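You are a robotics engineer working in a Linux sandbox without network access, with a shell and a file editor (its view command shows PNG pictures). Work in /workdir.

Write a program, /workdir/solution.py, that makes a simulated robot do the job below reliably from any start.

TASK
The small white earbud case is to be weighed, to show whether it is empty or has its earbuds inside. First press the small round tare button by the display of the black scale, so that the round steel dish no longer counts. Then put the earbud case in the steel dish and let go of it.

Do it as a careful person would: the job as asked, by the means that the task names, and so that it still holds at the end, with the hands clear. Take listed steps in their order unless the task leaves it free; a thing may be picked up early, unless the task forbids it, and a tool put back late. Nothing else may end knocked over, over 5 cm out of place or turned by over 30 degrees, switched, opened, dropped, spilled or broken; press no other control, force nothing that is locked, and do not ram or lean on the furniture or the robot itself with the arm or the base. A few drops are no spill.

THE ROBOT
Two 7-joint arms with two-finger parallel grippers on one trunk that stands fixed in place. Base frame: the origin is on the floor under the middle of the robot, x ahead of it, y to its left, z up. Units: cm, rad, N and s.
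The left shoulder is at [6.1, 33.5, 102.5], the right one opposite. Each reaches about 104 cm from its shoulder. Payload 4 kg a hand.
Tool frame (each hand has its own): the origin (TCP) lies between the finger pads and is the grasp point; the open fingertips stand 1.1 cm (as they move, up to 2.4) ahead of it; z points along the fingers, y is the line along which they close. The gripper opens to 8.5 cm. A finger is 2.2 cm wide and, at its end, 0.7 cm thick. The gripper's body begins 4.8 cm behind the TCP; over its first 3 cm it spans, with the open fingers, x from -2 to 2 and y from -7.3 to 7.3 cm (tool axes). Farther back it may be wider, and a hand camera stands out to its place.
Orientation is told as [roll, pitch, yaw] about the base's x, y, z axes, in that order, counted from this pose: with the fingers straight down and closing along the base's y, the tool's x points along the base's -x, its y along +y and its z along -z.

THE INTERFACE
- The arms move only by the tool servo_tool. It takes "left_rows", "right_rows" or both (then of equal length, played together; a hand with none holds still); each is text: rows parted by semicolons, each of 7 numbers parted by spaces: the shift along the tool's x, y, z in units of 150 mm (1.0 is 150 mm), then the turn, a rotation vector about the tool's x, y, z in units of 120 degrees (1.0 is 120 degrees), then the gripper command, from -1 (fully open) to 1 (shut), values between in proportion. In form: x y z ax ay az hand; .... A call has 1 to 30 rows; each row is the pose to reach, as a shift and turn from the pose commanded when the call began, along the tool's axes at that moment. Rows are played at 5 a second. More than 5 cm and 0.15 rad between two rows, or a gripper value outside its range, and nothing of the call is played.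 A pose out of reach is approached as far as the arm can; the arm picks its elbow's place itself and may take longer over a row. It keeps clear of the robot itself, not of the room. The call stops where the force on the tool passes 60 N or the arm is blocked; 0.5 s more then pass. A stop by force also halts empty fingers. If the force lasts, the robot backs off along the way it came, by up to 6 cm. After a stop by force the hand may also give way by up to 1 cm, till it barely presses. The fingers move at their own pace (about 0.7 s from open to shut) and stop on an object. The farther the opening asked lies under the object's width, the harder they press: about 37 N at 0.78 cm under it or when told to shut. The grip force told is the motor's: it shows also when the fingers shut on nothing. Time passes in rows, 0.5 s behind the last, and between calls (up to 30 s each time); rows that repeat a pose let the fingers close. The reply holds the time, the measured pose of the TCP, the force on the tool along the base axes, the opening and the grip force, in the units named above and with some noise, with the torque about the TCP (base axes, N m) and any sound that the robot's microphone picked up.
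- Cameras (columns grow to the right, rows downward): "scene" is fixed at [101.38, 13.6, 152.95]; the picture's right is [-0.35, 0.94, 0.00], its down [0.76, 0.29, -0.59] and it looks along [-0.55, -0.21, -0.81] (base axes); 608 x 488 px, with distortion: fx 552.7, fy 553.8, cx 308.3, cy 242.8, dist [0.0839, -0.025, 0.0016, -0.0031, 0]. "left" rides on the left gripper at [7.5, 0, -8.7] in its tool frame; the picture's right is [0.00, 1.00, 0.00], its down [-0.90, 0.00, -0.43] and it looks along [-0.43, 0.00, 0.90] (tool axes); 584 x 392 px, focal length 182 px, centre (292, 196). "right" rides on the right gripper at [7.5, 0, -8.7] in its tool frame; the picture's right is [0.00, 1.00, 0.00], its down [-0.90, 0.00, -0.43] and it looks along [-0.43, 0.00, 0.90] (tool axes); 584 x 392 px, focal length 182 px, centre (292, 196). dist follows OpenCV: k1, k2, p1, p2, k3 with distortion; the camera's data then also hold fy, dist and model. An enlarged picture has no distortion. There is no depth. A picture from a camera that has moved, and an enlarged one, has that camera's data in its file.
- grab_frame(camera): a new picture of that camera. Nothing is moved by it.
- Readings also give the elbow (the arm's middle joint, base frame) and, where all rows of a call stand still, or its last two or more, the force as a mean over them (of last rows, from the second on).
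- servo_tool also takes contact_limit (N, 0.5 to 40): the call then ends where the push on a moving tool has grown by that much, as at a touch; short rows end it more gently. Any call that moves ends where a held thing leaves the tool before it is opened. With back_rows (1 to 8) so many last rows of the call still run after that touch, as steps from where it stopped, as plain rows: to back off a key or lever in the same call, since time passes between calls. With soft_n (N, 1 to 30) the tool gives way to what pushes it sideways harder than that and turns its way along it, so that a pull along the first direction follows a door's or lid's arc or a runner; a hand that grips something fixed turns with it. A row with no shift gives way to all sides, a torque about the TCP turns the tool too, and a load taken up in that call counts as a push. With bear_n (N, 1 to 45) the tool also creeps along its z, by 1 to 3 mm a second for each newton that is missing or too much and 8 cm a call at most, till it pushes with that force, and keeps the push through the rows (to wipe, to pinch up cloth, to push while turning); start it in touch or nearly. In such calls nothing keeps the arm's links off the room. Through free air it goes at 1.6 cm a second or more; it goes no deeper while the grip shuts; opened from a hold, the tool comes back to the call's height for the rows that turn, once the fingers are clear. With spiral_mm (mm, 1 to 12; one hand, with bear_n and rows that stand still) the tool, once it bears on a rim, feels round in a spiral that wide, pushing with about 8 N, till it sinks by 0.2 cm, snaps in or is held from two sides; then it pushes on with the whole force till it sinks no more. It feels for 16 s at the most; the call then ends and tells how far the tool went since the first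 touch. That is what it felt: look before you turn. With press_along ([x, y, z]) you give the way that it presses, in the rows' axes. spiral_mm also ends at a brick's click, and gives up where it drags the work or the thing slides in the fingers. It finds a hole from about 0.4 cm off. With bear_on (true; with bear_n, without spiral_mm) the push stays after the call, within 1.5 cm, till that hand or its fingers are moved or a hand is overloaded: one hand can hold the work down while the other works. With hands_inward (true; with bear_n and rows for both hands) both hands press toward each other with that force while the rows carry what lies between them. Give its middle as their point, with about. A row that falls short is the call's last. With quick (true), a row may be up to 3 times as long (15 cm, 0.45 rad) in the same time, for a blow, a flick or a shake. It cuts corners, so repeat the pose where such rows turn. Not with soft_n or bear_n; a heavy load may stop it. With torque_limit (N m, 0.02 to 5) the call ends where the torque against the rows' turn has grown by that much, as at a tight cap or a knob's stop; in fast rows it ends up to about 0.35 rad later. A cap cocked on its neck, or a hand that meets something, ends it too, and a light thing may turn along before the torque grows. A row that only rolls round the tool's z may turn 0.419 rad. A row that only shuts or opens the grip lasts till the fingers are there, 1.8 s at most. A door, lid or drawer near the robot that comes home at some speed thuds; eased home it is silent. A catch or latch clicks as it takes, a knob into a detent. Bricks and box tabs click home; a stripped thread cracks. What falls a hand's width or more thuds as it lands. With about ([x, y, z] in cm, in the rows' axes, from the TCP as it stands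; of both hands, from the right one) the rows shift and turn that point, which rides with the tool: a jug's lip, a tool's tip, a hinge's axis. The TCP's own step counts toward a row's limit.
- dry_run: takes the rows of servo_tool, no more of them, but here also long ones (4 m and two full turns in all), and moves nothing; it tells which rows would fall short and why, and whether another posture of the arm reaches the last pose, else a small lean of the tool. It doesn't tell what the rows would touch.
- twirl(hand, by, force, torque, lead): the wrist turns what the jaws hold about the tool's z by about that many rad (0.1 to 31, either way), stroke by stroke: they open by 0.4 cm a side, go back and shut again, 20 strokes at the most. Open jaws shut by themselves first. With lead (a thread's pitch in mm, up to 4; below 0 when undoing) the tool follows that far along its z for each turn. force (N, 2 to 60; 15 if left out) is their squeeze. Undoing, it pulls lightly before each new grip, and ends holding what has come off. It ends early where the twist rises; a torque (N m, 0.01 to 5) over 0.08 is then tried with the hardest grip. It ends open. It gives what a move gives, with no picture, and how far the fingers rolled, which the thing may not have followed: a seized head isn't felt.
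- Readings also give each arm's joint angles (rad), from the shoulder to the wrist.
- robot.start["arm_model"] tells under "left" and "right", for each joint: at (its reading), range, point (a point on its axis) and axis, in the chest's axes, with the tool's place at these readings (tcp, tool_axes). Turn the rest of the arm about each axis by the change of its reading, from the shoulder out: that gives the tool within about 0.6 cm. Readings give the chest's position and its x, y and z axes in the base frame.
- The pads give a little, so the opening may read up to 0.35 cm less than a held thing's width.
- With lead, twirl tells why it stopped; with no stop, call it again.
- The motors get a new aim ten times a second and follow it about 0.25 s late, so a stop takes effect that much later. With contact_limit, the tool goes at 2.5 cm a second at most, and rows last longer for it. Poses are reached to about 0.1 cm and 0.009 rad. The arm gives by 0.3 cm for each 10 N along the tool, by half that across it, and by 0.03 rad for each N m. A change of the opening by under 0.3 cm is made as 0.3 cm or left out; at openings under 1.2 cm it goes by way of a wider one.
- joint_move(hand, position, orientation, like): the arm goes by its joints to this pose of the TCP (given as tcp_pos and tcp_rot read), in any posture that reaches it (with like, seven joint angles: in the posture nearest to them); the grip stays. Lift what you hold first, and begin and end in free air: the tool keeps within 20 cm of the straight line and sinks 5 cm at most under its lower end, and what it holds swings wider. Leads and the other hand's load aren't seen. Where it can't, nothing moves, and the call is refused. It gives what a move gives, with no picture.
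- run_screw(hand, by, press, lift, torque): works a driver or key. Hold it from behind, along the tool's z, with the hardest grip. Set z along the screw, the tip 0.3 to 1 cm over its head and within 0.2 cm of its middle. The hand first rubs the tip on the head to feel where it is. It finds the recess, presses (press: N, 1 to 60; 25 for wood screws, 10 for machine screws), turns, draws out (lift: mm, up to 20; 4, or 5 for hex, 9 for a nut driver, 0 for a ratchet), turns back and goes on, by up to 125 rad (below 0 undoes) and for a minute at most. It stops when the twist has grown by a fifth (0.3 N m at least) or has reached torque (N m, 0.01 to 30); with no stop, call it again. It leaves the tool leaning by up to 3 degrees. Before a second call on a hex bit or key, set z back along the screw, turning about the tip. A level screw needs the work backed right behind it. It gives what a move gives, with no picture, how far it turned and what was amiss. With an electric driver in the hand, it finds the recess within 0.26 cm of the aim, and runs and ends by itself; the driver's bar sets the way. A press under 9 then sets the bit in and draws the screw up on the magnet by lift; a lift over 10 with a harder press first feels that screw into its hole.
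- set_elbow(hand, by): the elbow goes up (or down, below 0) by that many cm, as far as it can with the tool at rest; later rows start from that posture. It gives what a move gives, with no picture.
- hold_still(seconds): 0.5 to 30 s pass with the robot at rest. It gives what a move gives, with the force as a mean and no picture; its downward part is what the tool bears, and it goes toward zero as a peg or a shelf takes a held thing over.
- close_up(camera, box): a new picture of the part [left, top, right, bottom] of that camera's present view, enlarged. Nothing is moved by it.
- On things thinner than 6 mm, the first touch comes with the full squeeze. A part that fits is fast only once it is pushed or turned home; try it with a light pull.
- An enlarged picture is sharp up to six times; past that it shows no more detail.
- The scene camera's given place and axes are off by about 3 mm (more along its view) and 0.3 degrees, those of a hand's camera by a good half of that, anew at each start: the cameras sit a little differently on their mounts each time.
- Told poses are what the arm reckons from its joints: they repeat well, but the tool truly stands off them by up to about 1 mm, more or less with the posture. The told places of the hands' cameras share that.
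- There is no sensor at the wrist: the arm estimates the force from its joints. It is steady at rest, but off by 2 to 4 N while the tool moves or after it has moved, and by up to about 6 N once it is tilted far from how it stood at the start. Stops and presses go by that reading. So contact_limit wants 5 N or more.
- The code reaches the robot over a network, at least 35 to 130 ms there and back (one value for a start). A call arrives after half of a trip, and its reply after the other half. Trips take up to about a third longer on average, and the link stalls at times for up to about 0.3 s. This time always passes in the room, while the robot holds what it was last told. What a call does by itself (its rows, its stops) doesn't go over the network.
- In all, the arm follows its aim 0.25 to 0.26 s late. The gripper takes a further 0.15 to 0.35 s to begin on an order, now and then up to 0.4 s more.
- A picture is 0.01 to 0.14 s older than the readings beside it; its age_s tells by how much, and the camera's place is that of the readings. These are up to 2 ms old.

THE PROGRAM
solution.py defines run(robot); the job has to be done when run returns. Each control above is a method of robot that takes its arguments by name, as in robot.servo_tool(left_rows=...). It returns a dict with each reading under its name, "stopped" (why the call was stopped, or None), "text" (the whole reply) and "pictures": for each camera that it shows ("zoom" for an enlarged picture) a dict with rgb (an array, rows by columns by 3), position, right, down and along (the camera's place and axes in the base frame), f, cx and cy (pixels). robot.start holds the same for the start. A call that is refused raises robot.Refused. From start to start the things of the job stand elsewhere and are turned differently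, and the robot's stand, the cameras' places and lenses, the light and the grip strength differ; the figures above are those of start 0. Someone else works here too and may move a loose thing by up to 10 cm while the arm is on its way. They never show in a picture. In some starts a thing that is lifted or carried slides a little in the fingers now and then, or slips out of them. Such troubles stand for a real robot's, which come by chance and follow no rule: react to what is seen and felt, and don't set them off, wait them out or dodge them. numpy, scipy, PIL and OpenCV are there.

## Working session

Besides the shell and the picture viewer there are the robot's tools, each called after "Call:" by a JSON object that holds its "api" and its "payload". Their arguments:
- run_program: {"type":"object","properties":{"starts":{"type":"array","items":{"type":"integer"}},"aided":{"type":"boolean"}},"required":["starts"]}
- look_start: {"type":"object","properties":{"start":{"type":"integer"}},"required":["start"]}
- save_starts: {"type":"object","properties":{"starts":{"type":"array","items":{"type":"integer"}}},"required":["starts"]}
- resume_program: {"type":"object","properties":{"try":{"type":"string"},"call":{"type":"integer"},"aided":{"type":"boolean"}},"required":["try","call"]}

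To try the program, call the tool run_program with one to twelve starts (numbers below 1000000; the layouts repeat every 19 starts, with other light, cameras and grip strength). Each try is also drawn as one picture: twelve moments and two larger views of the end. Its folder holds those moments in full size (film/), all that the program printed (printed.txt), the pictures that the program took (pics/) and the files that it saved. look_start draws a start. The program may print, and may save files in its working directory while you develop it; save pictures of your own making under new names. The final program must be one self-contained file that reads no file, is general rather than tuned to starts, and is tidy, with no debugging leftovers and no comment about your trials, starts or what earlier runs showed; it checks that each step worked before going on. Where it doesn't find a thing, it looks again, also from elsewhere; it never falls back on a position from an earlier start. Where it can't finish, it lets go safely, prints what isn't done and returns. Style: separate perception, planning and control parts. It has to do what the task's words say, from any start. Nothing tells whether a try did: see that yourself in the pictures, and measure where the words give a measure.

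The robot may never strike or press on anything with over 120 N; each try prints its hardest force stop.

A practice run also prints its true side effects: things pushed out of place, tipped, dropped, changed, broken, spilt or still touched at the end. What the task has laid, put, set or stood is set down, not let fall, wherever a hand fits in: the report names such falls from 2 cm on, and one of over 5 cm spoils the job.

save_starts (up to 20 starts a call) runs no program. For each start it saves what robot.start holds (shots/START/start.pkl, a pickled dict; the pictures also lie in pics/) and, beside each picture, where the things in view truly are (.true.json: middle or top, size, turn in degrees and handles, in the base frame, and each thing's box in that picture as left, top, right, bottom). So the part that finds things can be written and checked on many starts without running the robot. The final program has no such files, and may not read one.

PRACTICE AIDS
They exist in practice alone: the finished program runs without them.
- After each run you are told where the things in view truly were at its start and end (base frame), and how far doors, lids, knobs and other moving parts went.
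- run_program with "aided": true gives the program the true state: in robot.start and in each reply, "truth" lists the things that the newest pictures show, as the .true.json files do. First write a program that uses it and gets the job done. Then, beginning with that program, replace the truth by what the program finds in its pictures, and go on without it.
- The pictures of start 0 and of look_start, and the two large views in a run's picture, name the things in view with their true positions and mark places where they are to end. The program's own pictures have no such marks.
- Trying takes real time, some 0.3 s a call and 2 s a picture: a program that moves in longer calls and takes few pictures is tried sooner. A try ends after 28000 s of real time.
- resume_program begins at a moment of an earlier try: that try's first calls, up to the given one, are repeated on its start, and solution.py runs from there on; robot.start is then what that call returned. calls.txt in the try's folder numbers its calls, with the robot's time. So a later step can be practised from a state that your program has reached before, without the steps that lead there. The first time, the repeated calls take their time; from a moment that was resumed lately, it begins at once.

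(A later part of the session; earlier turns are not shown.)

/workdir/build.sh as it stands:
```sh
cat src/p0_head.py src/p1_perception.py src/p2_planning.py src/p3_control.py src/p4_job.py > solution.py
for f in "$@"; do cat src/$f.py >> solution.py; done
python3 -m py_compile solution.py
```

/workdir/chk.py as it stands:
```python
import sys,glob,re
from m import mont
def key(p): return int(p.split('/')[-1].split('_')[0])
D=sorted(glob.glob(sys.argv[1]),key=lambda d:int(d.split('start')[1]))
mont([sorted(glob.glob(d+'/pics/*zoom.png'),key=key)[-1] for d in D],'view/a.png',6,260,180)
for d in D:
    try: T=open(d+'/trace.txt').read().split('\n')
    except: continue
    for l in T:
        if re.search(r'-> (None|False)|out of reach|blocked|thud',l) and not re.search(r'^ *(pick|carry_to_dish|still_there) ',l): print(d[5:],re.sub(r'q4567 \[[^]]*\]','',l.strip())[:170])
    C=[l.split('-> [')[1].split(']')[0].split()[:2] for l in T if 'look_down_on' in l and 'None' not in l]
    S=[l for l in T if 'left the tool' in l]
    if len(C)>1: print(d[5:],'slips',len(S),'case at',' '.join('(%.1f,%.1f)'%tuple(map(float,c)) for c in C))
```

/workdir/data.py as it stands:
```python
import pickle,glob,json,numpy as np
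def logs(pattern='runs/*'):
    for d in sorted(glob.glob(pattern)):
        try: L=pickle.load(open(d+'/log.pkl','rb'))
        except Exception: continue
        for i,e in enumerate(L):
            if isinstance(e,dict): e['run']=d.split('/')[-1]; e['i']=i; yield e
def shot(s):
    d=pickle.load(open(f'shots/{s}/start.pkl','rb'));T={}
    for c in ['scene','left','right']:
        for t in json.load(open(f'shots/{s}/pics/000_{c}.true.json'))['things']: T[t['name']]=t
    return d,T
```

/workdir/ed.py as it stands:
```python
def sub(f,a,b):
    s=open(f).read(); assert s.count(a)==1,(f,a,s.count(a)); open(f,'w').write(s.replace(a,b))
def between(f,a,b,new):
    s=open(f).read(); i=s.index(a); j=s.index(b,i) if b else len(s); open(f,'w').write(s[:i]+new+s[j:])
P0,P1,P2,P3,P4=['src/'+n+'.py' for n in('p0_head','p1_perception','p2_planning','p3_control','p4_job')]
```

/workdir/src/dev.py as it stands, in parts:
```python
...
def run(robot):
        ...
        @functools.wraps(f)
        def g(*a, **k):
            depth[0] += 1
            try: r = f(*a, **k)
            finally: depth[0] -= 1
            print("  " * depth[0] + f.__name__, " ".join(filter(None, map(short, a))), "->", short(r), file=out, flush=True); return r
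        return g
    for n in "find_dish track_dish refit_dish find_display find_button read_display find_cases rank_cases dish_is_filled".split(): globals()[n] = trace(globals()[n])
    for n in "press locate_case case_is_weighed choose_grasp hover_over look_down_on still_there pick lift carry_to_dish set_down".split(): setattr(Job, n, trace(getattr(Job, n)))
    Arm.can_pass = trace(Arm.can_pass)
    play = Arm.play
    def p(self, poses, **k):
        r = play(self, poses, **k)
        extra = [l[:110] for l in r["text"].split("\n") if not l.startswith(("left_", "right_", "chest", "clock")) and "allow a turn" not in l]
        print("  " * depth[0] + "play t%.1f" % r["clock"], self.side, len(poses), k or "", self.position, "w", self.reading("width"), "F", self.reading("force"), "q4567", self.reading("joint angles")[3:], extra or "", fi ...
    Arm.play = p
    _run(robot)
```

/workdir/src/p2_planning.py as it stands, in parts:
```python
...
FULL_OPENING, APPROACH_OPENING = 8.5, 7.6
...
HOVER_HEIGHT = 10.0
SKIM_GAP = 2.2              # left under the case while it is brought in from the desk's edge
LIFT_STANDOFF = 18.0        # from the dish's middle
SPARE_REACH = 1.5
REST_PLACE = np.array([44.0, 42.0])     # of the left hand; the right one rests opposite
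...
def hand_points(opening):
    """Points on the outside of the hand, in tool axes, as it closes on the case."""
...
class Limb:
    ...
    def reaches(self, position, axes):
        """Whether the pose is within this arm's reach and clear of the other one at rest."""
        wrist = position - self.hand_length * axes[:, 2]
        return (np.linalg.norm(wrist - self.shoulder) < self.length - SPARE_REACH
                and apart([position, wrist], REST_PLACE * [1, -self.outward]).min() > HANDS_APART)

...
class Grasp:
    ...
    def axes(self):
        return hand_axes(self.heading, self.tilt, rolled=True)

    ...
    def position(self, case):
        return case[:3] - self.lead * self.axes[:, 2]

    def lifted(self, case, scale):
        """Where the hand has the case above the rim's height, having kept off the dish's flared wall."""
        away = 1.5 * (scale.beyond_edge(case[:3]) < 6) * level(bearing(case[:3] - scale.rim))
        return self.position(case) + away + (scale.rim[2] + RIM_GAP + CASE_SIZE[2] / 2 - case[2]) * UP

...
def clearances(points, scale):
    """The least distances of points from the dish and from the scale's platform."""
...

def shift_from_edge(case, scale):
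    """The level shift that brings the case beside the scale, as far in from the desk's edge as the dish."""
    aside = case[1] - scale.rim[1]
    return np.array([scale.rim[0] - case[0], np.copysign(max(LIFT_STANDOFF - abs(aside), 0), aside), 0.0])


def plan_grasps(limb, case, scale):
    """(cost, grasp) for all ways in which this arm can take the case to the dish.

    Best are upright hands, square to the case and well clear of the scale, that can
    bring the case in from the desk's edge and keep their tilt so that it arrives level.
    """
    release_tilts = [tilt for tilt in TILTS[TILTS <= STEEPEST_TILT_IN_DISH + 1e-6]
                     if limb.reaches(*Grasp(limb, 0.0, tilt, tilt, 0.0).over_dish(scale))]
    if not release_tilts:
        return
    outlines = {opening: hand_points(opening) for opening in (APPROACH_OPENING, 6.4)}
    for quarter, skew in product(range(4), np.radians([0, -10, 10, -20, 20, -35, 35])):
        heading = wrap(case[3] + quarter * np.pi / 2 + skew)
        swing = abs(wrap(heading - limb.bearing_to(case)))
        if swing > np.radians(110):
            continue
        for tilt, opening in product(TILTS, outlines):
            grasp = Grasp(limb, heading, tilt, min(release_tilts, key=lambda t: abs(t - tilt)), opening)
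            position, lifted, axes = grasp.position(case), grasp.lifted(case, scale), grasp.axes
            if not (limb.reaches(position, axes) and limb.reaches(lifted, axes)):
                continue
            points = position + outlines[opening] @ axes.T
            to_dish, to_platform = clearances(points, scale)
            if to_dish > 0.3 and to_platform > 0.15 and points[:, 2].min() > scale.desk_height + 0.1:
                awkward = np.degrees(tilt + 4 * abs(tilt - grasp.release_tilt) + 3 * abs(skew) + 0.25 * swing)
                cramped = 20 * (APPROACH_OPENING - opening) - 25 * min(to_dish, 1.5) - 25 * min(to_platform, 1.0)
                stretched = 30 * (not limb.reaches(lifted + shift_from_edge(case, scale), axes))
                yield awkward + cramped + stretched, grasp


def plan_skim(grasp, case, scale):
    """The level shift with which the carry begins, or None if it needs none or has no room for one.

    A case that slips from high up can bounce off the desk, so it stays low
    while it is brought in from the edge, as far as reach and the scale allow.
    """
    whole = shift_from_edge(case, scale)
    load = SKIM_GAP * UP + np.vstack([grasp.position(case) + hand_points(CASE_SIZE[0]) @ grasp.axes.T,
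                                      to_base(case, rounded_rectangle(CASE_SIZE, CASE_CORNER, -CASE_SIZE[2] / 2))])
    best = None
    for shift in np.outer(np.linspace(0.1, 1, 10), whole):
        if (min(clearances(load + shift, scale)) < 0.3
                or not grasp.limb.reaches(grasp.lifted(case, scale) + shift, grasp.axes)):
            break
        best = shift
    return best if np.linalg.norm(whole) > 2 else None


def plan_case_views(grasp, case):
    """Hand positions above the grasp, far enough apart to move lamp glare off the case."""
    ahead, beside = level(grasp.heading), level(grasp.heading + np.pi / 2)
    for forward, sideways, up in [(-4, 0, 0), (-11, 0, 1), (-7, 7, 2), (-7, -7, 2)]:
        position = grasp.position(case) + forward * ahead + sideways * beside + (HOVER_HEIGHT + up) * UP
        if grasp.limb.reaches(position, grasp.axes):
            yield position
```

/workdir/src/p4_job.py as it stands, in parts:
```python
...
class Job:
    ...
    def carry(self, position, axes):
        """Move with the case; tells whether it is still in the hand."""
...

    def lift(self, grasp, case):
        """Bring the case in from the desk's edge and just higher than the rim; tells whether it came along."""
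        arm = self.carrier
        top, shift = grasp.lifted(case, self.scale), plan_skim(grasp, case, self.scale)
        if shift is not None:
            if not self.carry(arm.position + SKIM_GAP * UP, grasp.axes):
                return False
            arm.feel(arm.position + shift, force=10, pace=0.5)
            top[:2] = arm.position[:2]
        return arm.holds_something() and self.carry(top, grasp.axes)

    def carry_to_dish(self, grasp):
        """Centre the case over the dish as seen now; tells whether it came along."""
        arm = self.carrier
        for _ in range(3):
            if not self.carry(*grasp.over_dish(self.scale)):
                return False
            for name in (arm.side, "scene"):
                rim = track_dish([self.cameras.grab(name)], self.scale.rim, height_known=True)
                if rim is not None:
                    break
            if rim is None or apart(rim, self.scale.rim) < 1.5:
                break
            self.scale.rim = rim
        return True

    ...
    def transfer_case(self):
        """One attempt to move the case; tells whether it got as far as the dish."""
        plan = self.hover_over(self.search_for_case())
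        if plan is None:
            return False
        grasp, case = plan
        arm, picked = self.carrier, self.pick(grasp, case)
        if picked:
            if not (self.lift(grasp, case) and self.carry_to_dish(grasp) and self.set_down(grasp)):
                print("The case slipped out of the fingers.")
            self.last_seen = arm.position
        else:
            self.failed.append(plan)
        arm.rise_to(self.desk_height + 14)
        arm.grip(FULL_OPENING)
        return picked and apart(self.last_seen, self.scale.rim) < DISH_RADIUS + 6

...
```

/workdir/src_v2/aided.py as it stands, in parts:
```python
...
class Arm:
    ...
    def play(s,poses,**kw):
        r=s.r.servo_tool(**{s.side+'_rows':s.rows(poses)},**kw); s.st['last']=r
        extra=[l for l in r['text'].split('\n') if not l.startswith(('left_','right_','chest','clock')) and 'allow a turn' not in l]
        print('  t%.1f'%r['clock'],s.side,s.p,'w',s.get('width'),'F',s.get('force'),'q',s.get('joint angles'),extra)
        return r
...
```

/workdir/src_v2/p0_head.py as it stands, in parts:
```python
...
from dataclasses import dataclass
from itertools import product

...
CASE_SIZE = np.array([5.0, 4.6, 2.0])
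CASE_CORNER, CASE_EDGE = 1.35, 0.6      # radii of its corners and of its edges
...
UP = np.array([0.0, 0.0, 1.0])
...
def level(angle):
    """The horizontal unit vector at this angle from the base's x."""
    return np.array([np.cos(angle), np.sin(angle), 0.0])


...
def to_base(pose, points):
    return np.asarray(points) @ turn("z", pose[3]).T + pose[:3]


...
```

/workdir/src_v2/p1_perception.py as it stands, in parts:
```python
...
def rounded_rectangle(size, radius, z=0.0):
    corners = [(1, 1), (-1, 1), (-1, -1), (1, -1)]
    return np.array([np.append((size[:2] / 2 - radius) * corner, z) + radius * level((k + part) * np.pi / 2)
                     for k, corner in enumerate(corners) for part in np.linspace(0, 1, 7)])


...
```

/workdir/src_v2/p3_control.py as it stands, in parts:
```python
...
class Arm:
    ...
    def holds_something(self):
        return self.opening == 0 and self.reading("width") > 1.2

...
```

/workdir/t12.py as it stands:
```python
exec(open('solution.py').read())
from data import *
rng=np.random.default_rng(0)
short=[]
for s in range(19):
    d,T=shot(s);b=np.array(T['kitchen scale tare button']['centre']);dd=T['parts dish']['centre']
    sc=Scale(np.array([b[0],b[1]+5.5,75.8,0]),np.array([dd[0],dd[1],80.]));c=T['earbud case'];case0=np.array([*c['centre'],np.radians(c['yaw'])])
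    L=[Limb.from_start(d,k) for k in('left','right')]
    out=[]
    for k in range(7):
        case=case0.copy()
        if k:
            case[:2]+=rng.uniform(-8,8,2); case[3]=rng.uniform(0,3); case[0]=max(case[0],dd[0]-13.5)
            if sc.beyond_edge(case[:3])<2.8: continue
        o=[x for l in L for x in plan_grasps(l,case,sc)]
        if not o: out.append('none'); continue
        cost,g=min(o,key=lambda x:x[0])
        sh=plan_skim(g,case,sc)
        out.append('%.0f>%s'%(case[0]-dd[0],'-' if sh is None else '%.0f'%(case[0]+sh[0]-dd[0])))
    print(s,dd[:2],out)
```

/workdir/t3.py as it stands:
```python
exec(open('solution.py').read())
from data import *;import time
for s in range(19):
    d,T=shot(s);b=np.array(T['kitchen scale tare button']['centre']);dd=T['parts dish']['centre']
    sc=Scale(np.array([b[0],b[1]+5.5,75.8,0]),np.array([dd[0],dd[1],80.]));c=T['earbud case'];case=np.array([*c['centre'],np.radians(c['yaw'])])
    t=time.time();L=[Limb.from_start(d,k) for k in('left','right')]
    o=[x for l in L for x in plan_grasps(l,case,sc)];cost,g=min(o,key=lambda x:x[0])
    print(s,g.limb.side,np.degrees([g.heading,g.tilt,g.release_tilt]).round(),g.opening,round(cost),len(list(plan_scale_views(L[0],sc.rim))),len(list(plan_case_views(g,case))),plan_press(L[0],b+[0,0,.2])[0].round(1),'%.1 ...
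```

View /workdir/view/a.png

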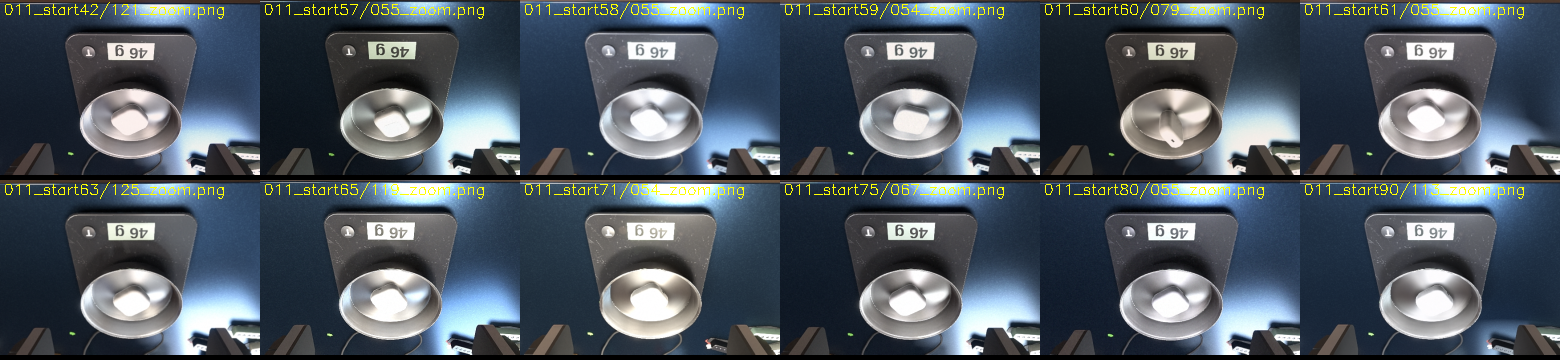

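View /workdir/runs/011_start60/film.png

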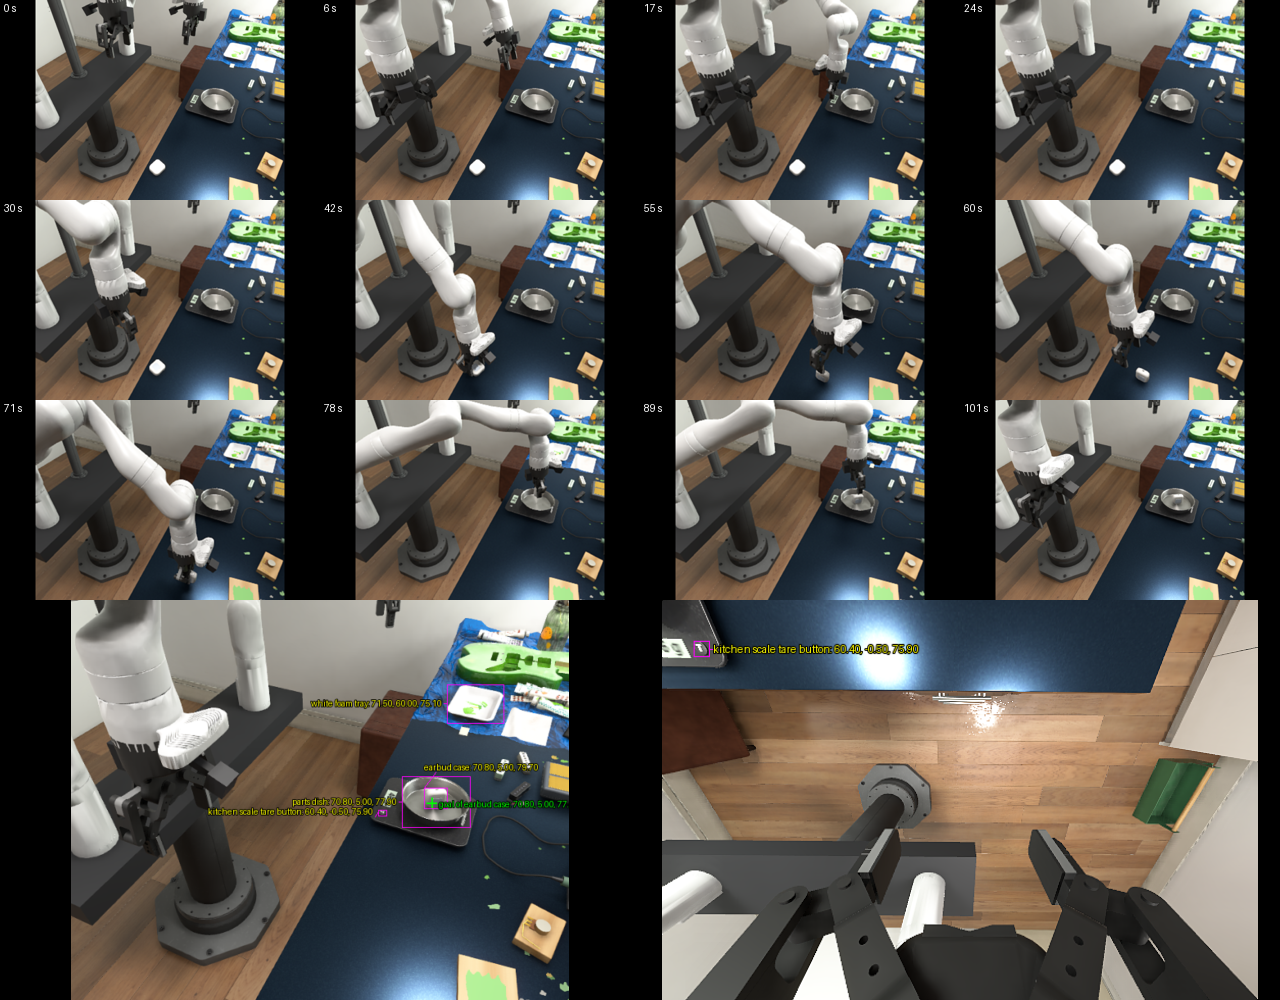

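```bash
cd /workdir && python3 - <<'EOF'
from ed import *
sub(P2,"SKIM_GAP = 2.2              # left under the case while it is brought in from the desk's edge\nLIFT_STANDOFF = 18.0        # from the dish's middle\n",
 "SKIM_GAP = 2.2              # left under the case on its way over the desk\nLIFT_STANDOFF = 16.0        # from the dish's middle to where the case is raised\n")
between(P2,"def shift_from_edge(case, scale):","def plan_grasps(limb, case, scale):",'''def shift_to_scale(case, scale):
    """The level shift that brings the case beside the dish."""
    return (scale.rim - case[:3]) * [1, 1, 0] + [0, np.copysign(LIFT_STANDOFF, case[1] - scale.rim[1]), 0]


''')
sub(P2,"    Best are upright hands, square to the case and well clear of the scale, that can\n    bring the case in from the desk's edge and keep their tilt so that it arrives level.",
 "    Best are upright hands, square to the case and well clear of the scale, that\n    can keep their tilt all the way so that the case arrives level.")
sub(P2,"lifted + shift_from_edge(case, scale)","lifted + shift_to_scale(case, scale)")
between(P2,"def plan_skim(grasp, case, scale):","def plan_case_views(grasp, case):",'''def plan_skim(grasp, case, scale):
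    """Level shifts that carry the case low over the desk to the scale, as far as there is room and reach.

    A case that slips from high up can bounce off the desk. The way curves
    so that it leaves the desk's edge, and the scale if it is too near, early on.
    """
    whole = shift_to_scale(case, scale)
    if np.linalg.norm(whole) < 2:
        return []
    haste = [3, 4 if abs(case[1] - scale.rim[1]) < LIFT_STANDOFF else 1, 1]
    load = SKIM_GAP * UP + np.vstack([grasp.position(case) + hand_points(CASE_SIZE[0]) @ grasp.axes.T,
                                      to_base(case, rounded_rectangle(CASE_SIZE, CASE_CORNER, -CASE_SIZE[2] / 2))])

    def is_free(shift):
        return (min(clearances(load + shift, scale)) > 0.3
                and grasp.limb.reaches(grasp.lifted(case, scale) + shift, grasp.axes))
    return list(takewhile(is_free, whole * (1 - np.linspace(1, 0, 25)[1:, None] ** haste)))


''')
sub(P0,"from itertools import product","from itertools import product, takewhile")
between(P4,"    def lift(self, grasp, case):","    def carry_to_dish(self, grasp):",'''    def carry_to_scale(self, grasp, case):
        """Bring the case beside the dish and just higher than its rim; tells whether it came along."""
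        arm = self.carrier
        top, shifts = grasp.lifted(case, self.scale), plan_skim(grasp, case, self.scale)
        if shifts:
            if not self.carry(arm.position + SKIM_GAP * UP, grasp.axes):
                return False
            arm.play([(arm.position + shift, grasp.axes) for shift in shifts], contact_limit=8)
            top[:2] = arm.position[:2]
        return arm.holds_something() and self.carry(top, grasp.axes)

''')
sub(P4,"self.lift(grasp, case) and","self.carry_to_scale(grasp, case) and")
s=open('src/dev.py').read().replace("pick lift carry_to_dish","pick carry_to_scale carry_to_dish"); open('src/dev.py','w').write(s)
s=open('t12.py').read().replace("""'-' if sh is None else '%.0f'%(case[0]+sh[0]-dd[0])""","""'-' if not sh else '(%.0f,%.0f)'%tuple(case[:2]+sh[-1][:2]-dd[:2])""").replace("'%.0f>%s'%(case[0]-dd[0],","'(%.0f,%.0f)>%s'%(*(case[:2]-dd[:2]),"); open('t12.py','w').write(s)
s=open('chk.py').read().replace("pick|carry_to_dish","pick|carry_to_scale|carry_to_dish"); open('chk.py','w').write(s)
EOF
sh build.sh; python3 t12.py; python3 t3.py; sh build.sh dev
```

```text
0 [75.8, 5.0] ['(-12,-25)>(0,-16)', '(-10,-29)>(0,-16)', '(-14,-20)>(0,-16)', '(-10,-21)>(0,-16)', '(-5,-20)>(0,-16)', '(-6,-33)>(0,-16)', '(-14,-19)>(0,-16)']
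1 [70.8, 10.0] ['(-11,-35)>(0,-16)', '(-14,-36)>(0,-16)', '(-14,-32)>(0,-16)', '(-9,-36)>(0,-16)', '(-3,-32)>(0,-16)', '(-8,-36)>(0,-16)', '(-7,-34)>(0,-16)']
2 [75.8, 10.0] ['(-9,-17)>(-0,-16)', '(-11,-16)>(0,-16)', '(-7,-20)>(0,-16)', '(-3,-21)>(0,-16)', '(-14,-12)>(0,-16)']
3 [70.8, 5.0] ['(-12,-39)>(0,-16)', '(-14,-45)>(0,-16)', '(-7,-44)>(0,-16)', '(-13,-44)>(0,-16)', '(-10,-43)>(0,-16)', '(-14,-32)>(0,-16)', '(-14,-37)>(0,-16)']
4 [65.8, 10.0] ['(-12,-39)>(0,-16)', '(-13,-31)>(0,-16)', '(-13,-37)>(0,-16)', '(-5,-39)>(0,-16)', '(-12,-38)>(0,-16)', '(-13,-35)>(0,-16)', '(-5,-45)>(0,-16)']
5 [70.8, 5.0] ['(-4,-42)>(0,-16)', '(3,-34)>(0,-16)', '(2,-34)>(0,-16)', '(-9,-34)>(0,-16)', '(1,-42)>(0,-16)', '(1,-35)>(0,-16)', '(-3,-43)>(0,-16)']
6 [65.8, 10.0] ['(-9,-35)>(0,-16)', '(-14,-31)>(0,-16)', '(-14,-32)>(0,-16)', '(-4,-35)>(0,-16)', '(-14,-30)>(0,-16)', '(-11,-36)>(0,-16)', '(-8,-39)>(0,-16)']
7 [75.8, 5.0] ['(16,-18)>(0,-16)', '(22,-22)>(0,-16)', '(12,-17)>(0,-16)', '(21,-17)>(0,-16)', '(14,-13)>(0,-16)', '(23,-20)>(0,-16)', '(17,-13)>(0,-16)']
8 [70.8, 5.0] ['(-13,-24)>(0,-16)', '(-14,-17)>(0,-16)', '(-8,-25)>(-5,-23)', '(-14,-26)>(0,-16)', '(-11,-27)>(0,-16)', '(-6,-30)>(0,-16)', '(-14,-26)>(0,-16)']
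9 [75.8, 5.0] ['(0,-28)>(0,-16)', '(0,-21)>(0,-16)', '(-3,-32)>(0,-16)', '(6,-28)>(0,-16)', '(8,-31)>(0,-16)', '(6,-23)>(0,-16)', '(8,-21)>(0,-16)']
10 [70.8, 15.0] ['(-3,-41)>(0,-16)', '(2,-45)>(0,-16)', '(-1,-38)>(0,-16)', '(-5,-35)>(0,-16)', '(-2,-46)>(0,-16)', '(-3,-48)>(0,-16)', '(-2,-49)>(0,-16)']
11 [70.8, 5.0] ['(6,-39)>(0,-16)', '(13,-38)>(0,-16)', '(1,-36)>(0,-16)', '(7,-38)>(0,-16)', '(-1,-39)>(0,-16)', '(1,-41)>(0,-16)', '(9,-46)>(0,-16)']
12 [75.8, 15.0] ['(5,-42)>(0,-16)', '(11,-42)>(0,-16)', '(9,-35)>(0,-16)', '(-2,-49)>(0,-16)', '(7,-42)>(0,-16)', '(7,-45)>(0,-16)', '(4,-42)>(0,-16)']
13 [75.8, 5.0] ['(6,-41)>(0,-16)', '(-0,-40)>(0,-16)', '(11,-41)>(0,-16)', '(1,-34)>(0,-16)', '(6,-36)>(0,-16)', '(9,-34)>(0,-16)', '(12,-43)>(0,-16)']
14 [65.8, 5.0] ['(-12,-41)>(0,-16)', '(-4,-37)>(0,-16)', '(-13,-35)>(0,-16)', '(-8,-37)>(0,-16)', '(-14,-37)>(0,-16)', '(-14,-43)>(0,-16)', '(-14,-43)>(0,-16)']
15 [75.8, 5.0] ['(8,-15)>(0,-16)', 'none', '(14,-16)>(0,-16)', '(16,-15)>(0,-16)', '(15,-15)>(0,-16)', '(12,-18)>(0,-16)']
16 [75.8, 10.0] ['(-6,-35)>(0,-16)', '(-5,-41)>(0,-16)', '(-13,-35)>(0,-16)', '(-8,-33)>(0,-16)', '(0,-32)>(0,-16)', '(-0,-33)>(0,-16)', '(-3,-33)>(0,-16)']
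17 [65.8, 5.0] ['(14,-17)>(0,-16)', '(15,-12)>(0,-16)', '(12,-22)>(0,-16)', '(19,-18)>(0,-16)', '(9,-13)>(0,-16)', '(14,-11)>(0,-16)']
18 [75.8, 15.0] ['(-8,-26)>(0,-16)', '(-5,-28)>-', '(-6,-28)>(-5,-27)', '(-1,-31)>(0,-16)', '(-14,-31)>(-8,-29)', '(-4,-25)>-', '(-8,-34)>(-6,-32)']
0 right [-8. 18. 18.] 7.6 -40 6 4 [65.4 -0.5 78.4] 0.3s
1 right [-34.  15.  15.] 7.6 -37 7 4 [60.4  4.5 78.4] 0.3s
2 left [-11.  18.  18.] 7.6 -39 6 4 [65.4  4.5 78.4] 0.3s
3 right [-20.  10.  10.] 7.6 -48 7 4 [60.4 -0.5 78.4] 0.3s
4 right [-39.   7.   7.] 7.6 -44 8 4 [55.4  4.5 78.4] 0.2s
5 right [ 2. 10. 10.] 7.6 -51 7 4 [60.4 -0.5 78.4] 0.3s
6 right [11.  7.  7.] 7.6 -55 8 4 [55.4  4.5 78.4] 0.3s
7 right [ 4. 32. 32.] 7.6 -28 6 4 [65.4 -0.5 78.4] 0.2s
8 right [24. 10. 10.] 7.6 -51 7 4 [60.4 -0.5 78.4] 0.3s
9 right [47. 18. 18.] 7.6 -35 6 4 [65.4 -0.5 78.4] 0.3s
10 right [-5. 20. 20.] 7.6 -40 7 4 [60.4  9.5 78.4] 0.3s
11 right [-29.  10.  10.] 7.6 -45 7 4 [60.4 -0.5 78.4] 0.3s
12 right [49. 28. 28.] 7.6 -24 7 4 [65.4  9.5 78.4] 0.2s
13 right [-9. 18. 18.] 7.6 -43 6 4 [65.4 -0.5 78.4] 0.2s
14 right [7. 2. 2.] 7.6 -57 7 4 [55.4 -0.5 78.4] 0.3s
15 right [ 9. 20. 20.] 7.6 -31 6 4 [65.4 -0.5 78.4] 0.2s
16 right [10. 22. 22.] 7.6 -39 6 4 [65.4  4.5 78.4] 0.3s
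17 right [34. 12. 12.] 7.6 -46 7 4 [55.4 -0.5 78.4] 0.2s
18 right [14. 28. 28.] 7.6 -33 7 4 [65.4  9.5 78.4] 0.3s
```

```bash
cd /workdir && python3 - <<'EOF'
from ed import *
sub(P2,"stretched = 30 * (not limb.reaches(lifted + shift_to_scale(case, scale), axes))","stretched = 15 * sum(not limb.reaches(lifted + part * shift, axes) for part in (0.3, 0.6, 1))")
sub(P2,"    outlines = {opening: hand_points(opening) for opening in (APPROACH_OPENING, 6.4)}\n","    outlines = {opening: hand_points(opening) for opening in (APPROACH_OPENING, 6.4)}\n    shift = shift_to_scale(case, scale)\n")
EOF
sh build.sh; python3 t12.py | grep -v "XXX" | sed 's/>(-\?0,-16)//g'; python3 t3.py | sed -n '3p;9p;19p'; sh build.sh dev
```

```text
0 [75.8, 5.0] ['(-12,-25)', '(-10,-29)', '(-14,-20)', '(-10,-21)', '(-5,-20)', '(-6,-33)', '(-14,-19)']
1 [70.8, 10.0] ['(-11,-35)', '(-14,-36)', '(-14,-32)', '(-9,-36)', '(-3,-32)', '(-8,-36)', '(-7,-34)']
2 [75.8, 10.0] ['(-9,-17)', '(-11,-16)', '(-7,-20)', '(-3,-21)', '(-14,-12)']
3 [70.8, 5.0] ['(-12,-39)', '(-14,-45)', '(-7,-44)', '(-13,-44)', '(-10,-43)', '(-14,-32)', '(-14,-37)']
4 [65.8, 10.0] ['(-12,-39)', '(-13,-31)', '(-13,-37)', '(-5,-39)', '(-12,-38)', '(-13,-35)', '(-5,-45)']
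5 [70.8, 5.0] ['(-4,-42)', '(3,-34)', '(2,-34)', '(-9,-34)', '(1,-42)', '(1,-35)', '(-3,-43)']
6 [65.8, 10.0] ['(-9,-35)', '(-14,-31)', '(-14,-32)', '(-4,-35)', '(-14,-30)', '(-11,-36)', '(-8,-39)']
7 [75.8, 5.0] ['(16,-18)', '(22,-22)', '(12,-17)', '(21,-17)', '(14,-13)', '(23,-20)', '(17,-13)']
8 [70.8, 5.0] ['(-13,-24)', '(-14,-17)', '(-8,-25)>(-5,-23)', '(-14,-26)', '(-11,-27)', '(-6,-30)', '(-14,-26)']
9 [75.8, 5.0] ['(0,-28)', '(0,-21)', '(-3,-32)', '(6,-28)', '(8,-31)', '(6,-23)', '(8,-21)']
10 [70.8, 15.0] ['(-3,-41)', '(2,-45)', '(-1,-38)', '(-5,-35)', '(-2,-46)', '(-3,-48)', '(-2,-49)']
11 [70.8, 5.0] ['(6,-39)', '(13,-38)', '(1,-36)', '(7,-38)', '(-1,-39)', '(1,-41)', '(9,-46)']
12 [75.8, 15.0] ['(5,-42)', '(11,-42)', '(9,-35)', '(-2,-49)', '(7,-42)', '(7,-45)', '(4,-42)']
13 [75.8, 5.0] ['(6,-41)', '(-0,-40)', '(11,-41)', '(1,-34)', '(6,-36)', '(9,-34)', '(12,-43)']
14 [65.8, 5.0] ['(-12,-41)', '(-4,-37)', '(-13,-35)', '(-8,-37)', '(-14,-37)', '(-14,-43)', '(-14,-43)']
15 [75.8, 5.0] ['(8,-15)', 'none', '(14,-16)', '(16,-15)', '(15,-15)', '(12,-18)']
16 [75.8, 10.0] ['(-6,-35)', '(-5,-41)', '(-13,-35)', '(-8,-33)', '(0,-32)', '(-0,-33)', '(-3,-33)']
17 [65.8, 5.0] ['(14,-17)', '(15,-12)', '(12,-22)', '(19,-18)', '(9,-13)', '(14,-11)']
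18 [75.8, 15.0] ['(-8,-26)', '(-5,-28)>-', '(-6,-28)>(-5,-27)', '(-1,-31)', '(-14,-31)>(-8,-29)', '(-4,-25)>-', '(-8,-34)>(-6,-32)']
2 left [-11.  18.  18.] 7.6 -39 6 4 [65.4  4.5 78.4] 0.4s
8 right [24. 10. 10.] 7.6 -51 7 4 [60.4 -0.5 78.4] 0.3s
18 right [14. 28. 28.] 7.6 -33 7 4 [65.4  9.5 78.4] 0.3s
```

Call:
{"api": "run_program", "payload": {"starts": [63,65,62,64,66,67,68,69,70,72,73,74]}}

```text
start 63: the program ran to its end; ended at 91 s after 56 calls; force stops 0; side effects: none; picture: runs/012_start63/film.png
truly, at the start (base frame, cm): kitchen scale tare button middle [55.4, 4.5, 75.9], slid to -0.0 (shut 0.0, open 0.2); earbud case middle [57.2, -25.2, 75.0], turned 101.0 degrees; parts dish middle [65.8, 10.0, 77.9], turned -90.0 degrees; kitchen scale middle [64.0, 10.0, 74.9], turned -90.0 degrees; paint sample board middle [83.5, -28.5, 74.6], turned -81.0 degrees
truly, at the end (base frame, cm): kitchen scale tare button middle [55.4, 4.5, 75.9], slid to -0.0 (shut 0.0, open 0.2); earbud case middle [66.1, 10.1, 78.2], turned 126.0 degrees; parts dish middle [65.8, 10.0, 77.9], turned -90.0 degrees; white foam tray middle [66.5, 65.0, 75.1], turned -93.0 degrees
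truly, parts that move: kitchen scale tare button slides from 0 (shut) to 2 (open) mm: -0 at the start, -0 to 1.6 on the way, -0 at the end; soldering station power button slides from 0 (shut) to 2 (open) mm: -0 at the start, -0 to -0 on the way, -0 at the end; temperature dial turns from 0 (shut) to 270 (open) degrees: 135 at the start, 135 to 135 on the way, 135 at the end; top desk drawer unit drawer slides from 0 (shut) to 455 (open) mm: 0 at the start, 0 to 0 on the way, 0 at the end
Tared: the display shows zero.
Looking for the case again.
Done: the earbud case lies in the dish of the tared scale.

start 65: the program ran to its end; ended at 99 s after 63 calls; force stops 0; side effects: none; picture: runs/012_start65/film.png
truly, at the start (base frame, cm): kitchen scale tare button middle [60.4, -0.5, 75.9], slid to -0.0 (shut 0.0, open 0.2); earbud case middle [57.6, -18.6, 75.0], turned 24.0 degrees; parts dish middle [70.8, 5.0, 77.9], turned -90.0 degrees; kitchen scale middle [69.0, 5.0, 74.9], turned -90.0 degrees
truly, at the end (base frame, cm): kitchen scale tare button middle [60.4, -0.5, 75.9], slid to -0.0 (shut 0.0, open 0.2); earbud case middle [70.6, 4.9, 78.2], turned 31.0 degrees; parts dish middle [70.8, 5.0, 77.9], turned -90.0 degrees; white foam tray middle [71.5, 60.0, 75.1], turned -93.0 degrees
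truly, parts that move: kitchen scale tare button slides from 0 (shut) to 2 (open) mm: -0 at the start, -0 to 1.5 on the way, -0 at the end; soldering station power button slides from 0 (shut) to 2 (open) mm: -0 at the start, -0 to -0 on the way, -0 at the end; temperature dial turns from 0 (shut) to 270 (open) degrees: 135 at the start, 135 to 135 on the way, 135 at the end; top desk drawer unit drawer slides from 0 (shut) to 455 (open) mm: 0 at the start, 0 to 0 on the way, 0 at the end
Tared: the display shows zero.
The case slipped out of the fingers.
Looking for the case again.
Done: the earbud case lies in the dish of the tared scale.

start 62: the program ran to its end; ended at 84 s after 56 calls; force stops 0; side effects: none; picture: runs/012_start62/film.png
truly, at the start (base frame, cm): kitchen scale tare button middle [60.4, -0.5, 75.9], slid to -0.0 (shut 0.0, open 0.2); earbud case middle [67.0, -36.6, 75.0], turned 92.0 degrees; parts dish middle [70.8, 5.0, 77.9], turned -90.0 degrees; kitchen scale middle [69.0, 5.0, 74.9], turned -90.0 degrees; sanding block middle [84.7, -48.5, 75.5], turned -98.0 degrees; paint sample board middle [88.5, -33.5, 74.6], turned -81.0 degrees
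truly, at the end (base frame, cm): kitchen scale tare button middle [60.4, -0.5, 75.9], slid to -0.0 (shut 0.0, open 0.2); earbud case middle [70.8, 5.0, 78.2], turned 121.0 degrees; parts dish middle [70.8, 5.0, 77.9], turned -90.0 degrees; white foam tray middle [71.5, 60.0, 75.1], turned -93.0 degrees
truly, parts that move: kitchen scale tare button slides from 0 (shut) to 2 (open) mm: -0 at the start, -0 to 1.4 on the way, -0 at the end; soldering station power button slides from 0 (shut) to 2 (open) mm: -0 at the start, -0 to -0 on the way, -0 at the end; temperature dial turns from 0 (shut) to 270 (open) degrees: 135 at the start, 135 to 135 on the way, 135 at the end; top desk drawer unit drawer slides from 0 (shut) to 455 (open) mm: 0 at the start, 0 to 0 on the way, 0 at the end
Tared: the display shows zero.
Looking for the case again.
Done: the earbud case lies in the dish of the tared scale.

start 64: the program ran to its end; ended at 99 s after 63 calls; force stops 0; side effects: none; picture: runs/012_start64/film.png
truly, at the start (base frame, cm): kitchen scale tare button middle [65.4, -0.5, 75.9], slid to -0.0 (shut 0.0, open 0.2); earbud case middle [91.6, -13.1, 75.0], turned -86.0 degrees; parts dish middle [75.8, 5.0, 77.9], turned -90.0 degrees; kitchen scale middle [74.0, 5.0, 74.9], turned -90.0 degrees
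truly, at the end (base frame, cm): kitchen scale tare button middle [65.4, -0.5, 75.9], slid to -0.0 (shut 0.0, open 0.2); earbud case middle [75.8, 5.1, 78.2], turned -61.0 degrees; parts dish middle [75.8, 5.0, 77.9], turned -90.0 degrees
truly, parts that move: kitchen scale tare button slides from 0 (shut) to 2 (open) mm: -0 at the start, -0 to 1.5 on the way, -0 at the end; soldering station power button slides from 0 (shut) to 2 (open) mm: -0 at the start, -0 to -0 on the way, -0 at the end; temperature dial turns from 0 (shut) to 270 (open) degrees: 135 at the start, 135 to 135 on the way, 135 at the end; top desk drawer unit drawer slides from 0 (shut) to 455 (open) mm: 0 at the start, 0 to 0 on the way, 0 at the end
Tared: the display shows zero.
The case slipped out of the fingers.
Looking for the case again.
Done: the earbud case lies in the dish of the tared scale.

start 66: the program ran to its end; ended at 89 s after 56 calls; force stops 0; side effects: none; picture: runs/012_start66/film.png
truly, at the start (base frame, cm): kitchen scale tare button middle [65.4, -0.5, 75.9], slid to -0.0 (shut 0.0, open 0.2); earbud case middle [76.1, -23.2, 75.0], turned -133.0 degrees; parts dish middle [75.8, 5.0, 77.9], turned -90.0 degrees
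truly, at the end (base frame, cm): kitchen scale tare button middle [65.4, -0.5, 75.9], slid to -0.0 (shut 0.0, open 0.2); earbud case middle [75.7, 5.1, 78.2], turned -62.0 degrees; parts dish middle [75.8, 5.0, 77.9], turned -90.0 degrees
truly, parts that move: kitchen scale tare button slides from 0 (shut) to 2 (open) mm: -0 at the start, -0 to 1.5 on the way, -0 at the end; soldering station power button slides from 0 (shut) to 2 (open) mm: -0 at the start, -0 to -0 on the way, -0 at the end; temperature dial turns from 0 (shut) to 270 (open) degrees: 135 at the start, 135 to 135 on the way, 135 at the end; top desk drawer unit drawer slides from 0 (shut) to 455 (open) mm: 0 at the start, 0 to 0 on the way, 0 at the end; middle desk drawer unit drawer slides from 0 (shut) to 455 (open) mm: 0 at the start, 0 to 0 on the way, 0 at the end
Tared: the display shows zero.
Looking for the case again.
Done: the earbud case lies in the dish of the tared scale.

start 67: the program ran to its end; ended at 81 s after 45 calls; force stops 0; side effects: none; picture: runs/012_start67/film.png
truly, at the start (base frame, cm): kitchen scale tare button middle [60.4, 9.5, 75.9], slid to -0.0 (shut 0.0, open 0.2); earbud case middle [67.5, -26.1, 75.0], turned 175.0 degrees; parts dish middle [70.8, 15.0, 77.9], turned -90.0 degrees; kitchen scale middle [69.0, 15.0, 74.9], turned -90.0 degrees
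truly, at the end (base frame, cm): kitchen scale tare button middle [60.4, 9.5, 75.9], slid to -0.0 (shut 0.0, open 0.2); earbud case middle [70.9, 14.7, 78.2], turned -143.0 degrees; parts dish middle [70.8, 15.0, 77.9], turned -90.0 degrees
truly, parts that move: kitchen scale tare button slides from 0 (shut) to 2 (open) mm: -0 at the start, -0 to 1.5 on the way, -0 at the end; soldering station power button slides from 0 (shut) to 2 (open) mm: -0 at the start, -0 to -0 on the way, -0 at the end; temperature dial turns from 0 (shut) to 270 (open) degrees: 135 at the start, 135 to 135 on the way, 135 at the end; top desk drawer unit drawer slides from 0 (shut) to 455 (open) mm: 0 at the start, 0 to 0 on the way, 0 at the end; middle desk drawer unit drawer slides from 0 (shut) to 455 (open) mm: 0 at the start, 0 to 0 on the way, 0 at the end
Tared: the display shows zero.
Done: the earbud case lies in the dish of the tared scale.

start 68: the program ran to its end; ended at 94 s after 59 calls; force stops 0; side effects: none; picture: runs/012_start68/film.png
truly, at the start (base frame, cm): kitchen scale tare button middle [60.4, -0.5, 75.9], slid to -0.0 (shut 0.0, open 0.2); earbud case middle [76.5, -34.2, 75.0], turned -119.0 degrees; parts dish middle [70.8, 5.0, 77.9], turned -90.0 degrees; kitchen scale middle [69.0, 5.0, 74.9], turned -90.0 degrees; mint spare pickup middle [83.2, 29.0, 74.9], turned -96.0 degrees
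truly, at the end (base frame, cm): kitchen scale tare button middle [60.4, -0.5, 75.9], slid to -0.0 (shut 0.0, open 0.2); earbud case middle [69.1, 5.3, 78.2], turned -141.0 degrees; parts dish middle [70.8, 5.0, 77.9], turned -90.0 degrees; white foam tray middle [71.5, 60.0, 75.1], turned -93.0 degrees
truly, parts that move: kitchen scale tare button slides from 0 (shut) to 2 (open) mm: -0 at the start, -0 to 1.5 on the way, -0 at the end; soldering station power button slides from 0 (shut) to 2 (open) mm: -0 at the start, -0 to -0 on the way, -0 at the end; temperature dial turns from 0 (shut) to 270 (open) degrees: 135 at the start, 135 to 135 on the way, 135 at the end; top desk drawer unit drawer slides from 0 (shut) to 455 (open) mm: 0 at the start, 0 to 0 on the way, 0 at the end; middle desk drawer unit drawer slides from 0 (shut) to 455 (open) mm: 0 at the start, 0 to 0 on the way, 0 at the end
Tared: the display shows zero.
Looking for the case again.
The case slipped out of the fingers.
Done: the earbud case lies in the dish of the tared scale.

start 69: the program ran to its end; ended at 87 s after 56 calls; force stops 0; side effects: none; picture: runs/012_start69/film.png
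truly, at the start (base frame, cm): kitchen scale tare button middle [65.4, 9.5, 75.9], slid to -0.0 (shut 0.0, open 0.2); earbud case middle [80.4, -26.7, 75.0], turned -131.0 degrees; parts dish middle [75.8, 15.0, 77.9], turned -90.0 degrees; kitchen scale middle [74.0, 15.0, 74.9], turned -90.0 degrees
truly, at the end (base frame, cm): kitchen scale tare button middle [65.4, 9.5, 75.9], slid to -0.0 (shut 0.0, open 0.2); earbud case middle [75.3, 15.1, 78.2], turned -55.0 degrees; parts dish middle [75.8, 15.0, 77.9], turned -90.0 degrees
truly, parts that move: kitchen scale tare button slides from 0 (shut) to 2 (open) mm: -0 at the start, -0 to 1.5 on the way, -0 at the end; soldering station power button slides from 0 (shut) to 2 (open) mm: -0 at the start, -0 to -0 on the way, -0 at the end; temperature dial turns from 0 (shut) to 270 (open) degrees: 135 at the start, 135 to 135 on the way, 135 at the end; top desk drawer unit drawer slides from 0 (shut) to 455 (open) mm: 0 at the start, 0 to 0 on the way, 0 at the end; dryer switch slides from 0 (shut) to 24 (open) mm: 0 at the start, 0 to 0 on the way, 0 at the end
Tared: the display shows zero.
Looking for the case again.
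Done: the earbud case lies in the dish of the tared scale.

start 70: the program ran to its end; ended at 81 s after 45 calls; force stops 0; side effects: none; picture: runs/012_start70/film.png
truly, at the start (base frame, cm): kitchen scale tare button middle [65.4, -0.5, 75.9], slid to -0.0 (shut 0.0, open 0.2); earbud case middle [82.0, -36.1, 75.0], turned -9.0 degrees; parts dish middle [75.8, 5.0, 77.9], turned -90.0 degrees; kitchen scale middle [74.0, 5.0, 74.9], turned -90.0 degrees
truly, at the end (base frame, cm): kitchen scale tare button middle [65.4, -0.5, 75.9], slid to -0.0 (shut 0.0, open 0.2); earbud case middle [76.0, 5.5, 78.2], turned 29.0 degrees; parts dish middle [75.8, 5.0, 77.9], turned -90.0 degrees
truly, parts that move: kitchen scale tare button slides from 0 (shut) to 2 (open) mm: -0 at the start, -0 to 1.4 on the way, -0 at the end; soldering station power button slides from 0 (shut) to 2 (open) mm: -0 at the start, -0 to -0 on the way, -0 at the end; temperature dial turns from 0 (shut) to 270 (open) degrees: 135 at the start, 135 to 135 on the way, 135 at the end; top desk drawer unit drawer slides from 0 (shut) to 455 (open) mm: 0 at the start, 0 to 0 on the way, 0 at the end; middle desk drawer unit drawer slides from 0 (shut) to 455 (open) mm: 0 at the start, 0 to 0 on the way, 0 at the end
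Tared: the display shows zero.
Done: the earbud case lies in the dish of the tared scale.

start 72: the program ran to its end; ended at 101 s after 64 calls; force stops 0; side effects: none; picture: runs/012_start72/film.png
truly, at the start (base frame, cm): kitchen scale tare button middle [65.4, -0.5, 75.9], slid to -0.0 (shut 0.0, open 0.2); earbud case middle [84.2, -9.6, 75.0], turned 9.0 degrees; parts dish middle [75.8, 5.0, 77.9], turned -90.0 degrees
truly, at the end (base frame, cm): kitchen scale tare button middle [65.4, -0.5, 75.9], slid to -0.0 (shut 0.0, open 0.2); earbud case middle [75.9, 4.9, 78.2], turned 28.0 degrees; parts dish middle [75.8, 5.0, 77.9], turned -90.0 degrees
truly, parts that move: kitchen scale tare button slides from 0 (shut) to 2 (open) mm: -0 at the start, -0 to 1.5 on the way, -0 at the end; soldering station power button slides from 0 (shut) to 2 (open) mm: -0 at the start, -0 to -0 on the way, -0 at the end; temperature dial turns from 0 (shut) to 270 (open) degrees: 135 at the start, 135 to 135 on the way, 135 at the end; top desk drawer unit drawer slides from 0 (shut) to 455 (open) mm: 0 at the start, 0 to 0 on the way, 0 at the end
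Tared: the display shows zero.
The case slipped out of the fingers.
Looking for the case again.
Done: the earbud case lies in the dish of the tared scale.

start 73: the program ran to its end; ended at 77 s after 44 calls; force stops 0; side effects: none; picture: runs/012_start73/film.png
truly, at the start (base frame, cm): kitchen scale tare button middle [65.4, 4.5, 75.9], slid to -0.0 (shut 0.0, open 0.2); earbud case middle [69.3, -24.6, 75.0], turned 10.0 degrees; parts dish middle [75.8, 10.0, 77.9], turned -90.0 degrees; kitchen scale middle [74.0, 10.0, 74.9], turned -90.0 degrees
truly, at the end (base frame, cm): kitchen scale tare button middle [65.4, 4.5, 75.9], slid to -0.0 (shut 0.0, open 0.2); earbud case middle [76.1, 9.6, 78.2], turned 32.0 degrees; parts dish middle [75.8, 10.0, 77.9], turned -90.0 degrees
truly, parts that move: kitchen scale tare button slides from 0 (shut) to 2 (open) mm: -0 at the start, -0 to 1.5 on the way, -0 at the end; soldering station power button slides from 0 (shut) to 2 (open) mm: -0 at the start, -0 to -0 on the way, -0 at the end; temperature dial turns from 0 (shut) to 270 (open) degrees: 135 at the start, 135 to 135 on the way, 135 at the end; top desk drawer unit drawer slides from 0 (shut) to 455 (open) mm: 0 at the start, 0 to 0 on the way, 0 at the end
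Tared: the display shows zero.
Done: the earbud case lies in the dish of the tared scale.

start 74: the program ran to its end; ended at 169 s after 119 calls; force stops 0; side effects: none; picture: runs/012_start74/film.png
truly, at the start (base frame, cm): kitchen scale tare button middle [55.4, -0.5, 75.9], slid to -0.0 (shut 0.0, open 0.2); earbud case middle [80.3, -12.0, 75.0], turned 34.0 degrees; parts dish middle [65.8, 5.0, 77.9], turned -90.0 degrees; kitchen scale middle [64.0, 5.0, 74.9], turned -90.0 degrees
truly, at the end (base frame, cm): kitchen scale tare button middle [55.4, -0.5, 75.9], slid to -0.0 (shut 0.0, open 0.2); earbud case middle [65.5, 8.3, 78.2], turned 134.0 degrees; parts dish middle [65.8, 5.0, 77.9], turned -90.0 degrees; white foam tray middle [66.5, 60.0, 75.1], turned -93.0 degrees
truly, parts that move: kitchen scale tare button slides from 0 (shut) to 2 (open) mm: -0 at the start, -0 to 1.5 on the way, -0 at the end; soldering station power button slides from 0 (shut) to 2 (open) mm: -0 at the start, -0 to -0 on the way, -0 at the end; temperature dial turns from 0 (shut) to 270 (open) degrees: 135 at the start, 135 to 135 on the way, 135 at the end; top desk drawer unit drawer slides from 0 (shut) to 455 (open) mm: 0 at the start, 0 to 0 on the way, 0 at the end; tester power button slides from 0 (shut) to 2 (open) mm: -0 at the start, -0 to -0 on the way, -0 at the end
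Tared: the display shows zero.
The case slipped out of the fingers.
Looking for the case again.
The case slipped out of the fingers.
Looking for the case again.
The case slipped out of the fingers.
Looking for the case again.
The case slipped out of the fingers.
Looking for the case again.
The case slipped out of the fingers.
Done: the earbud case lies in the dish of the tared scale.
```

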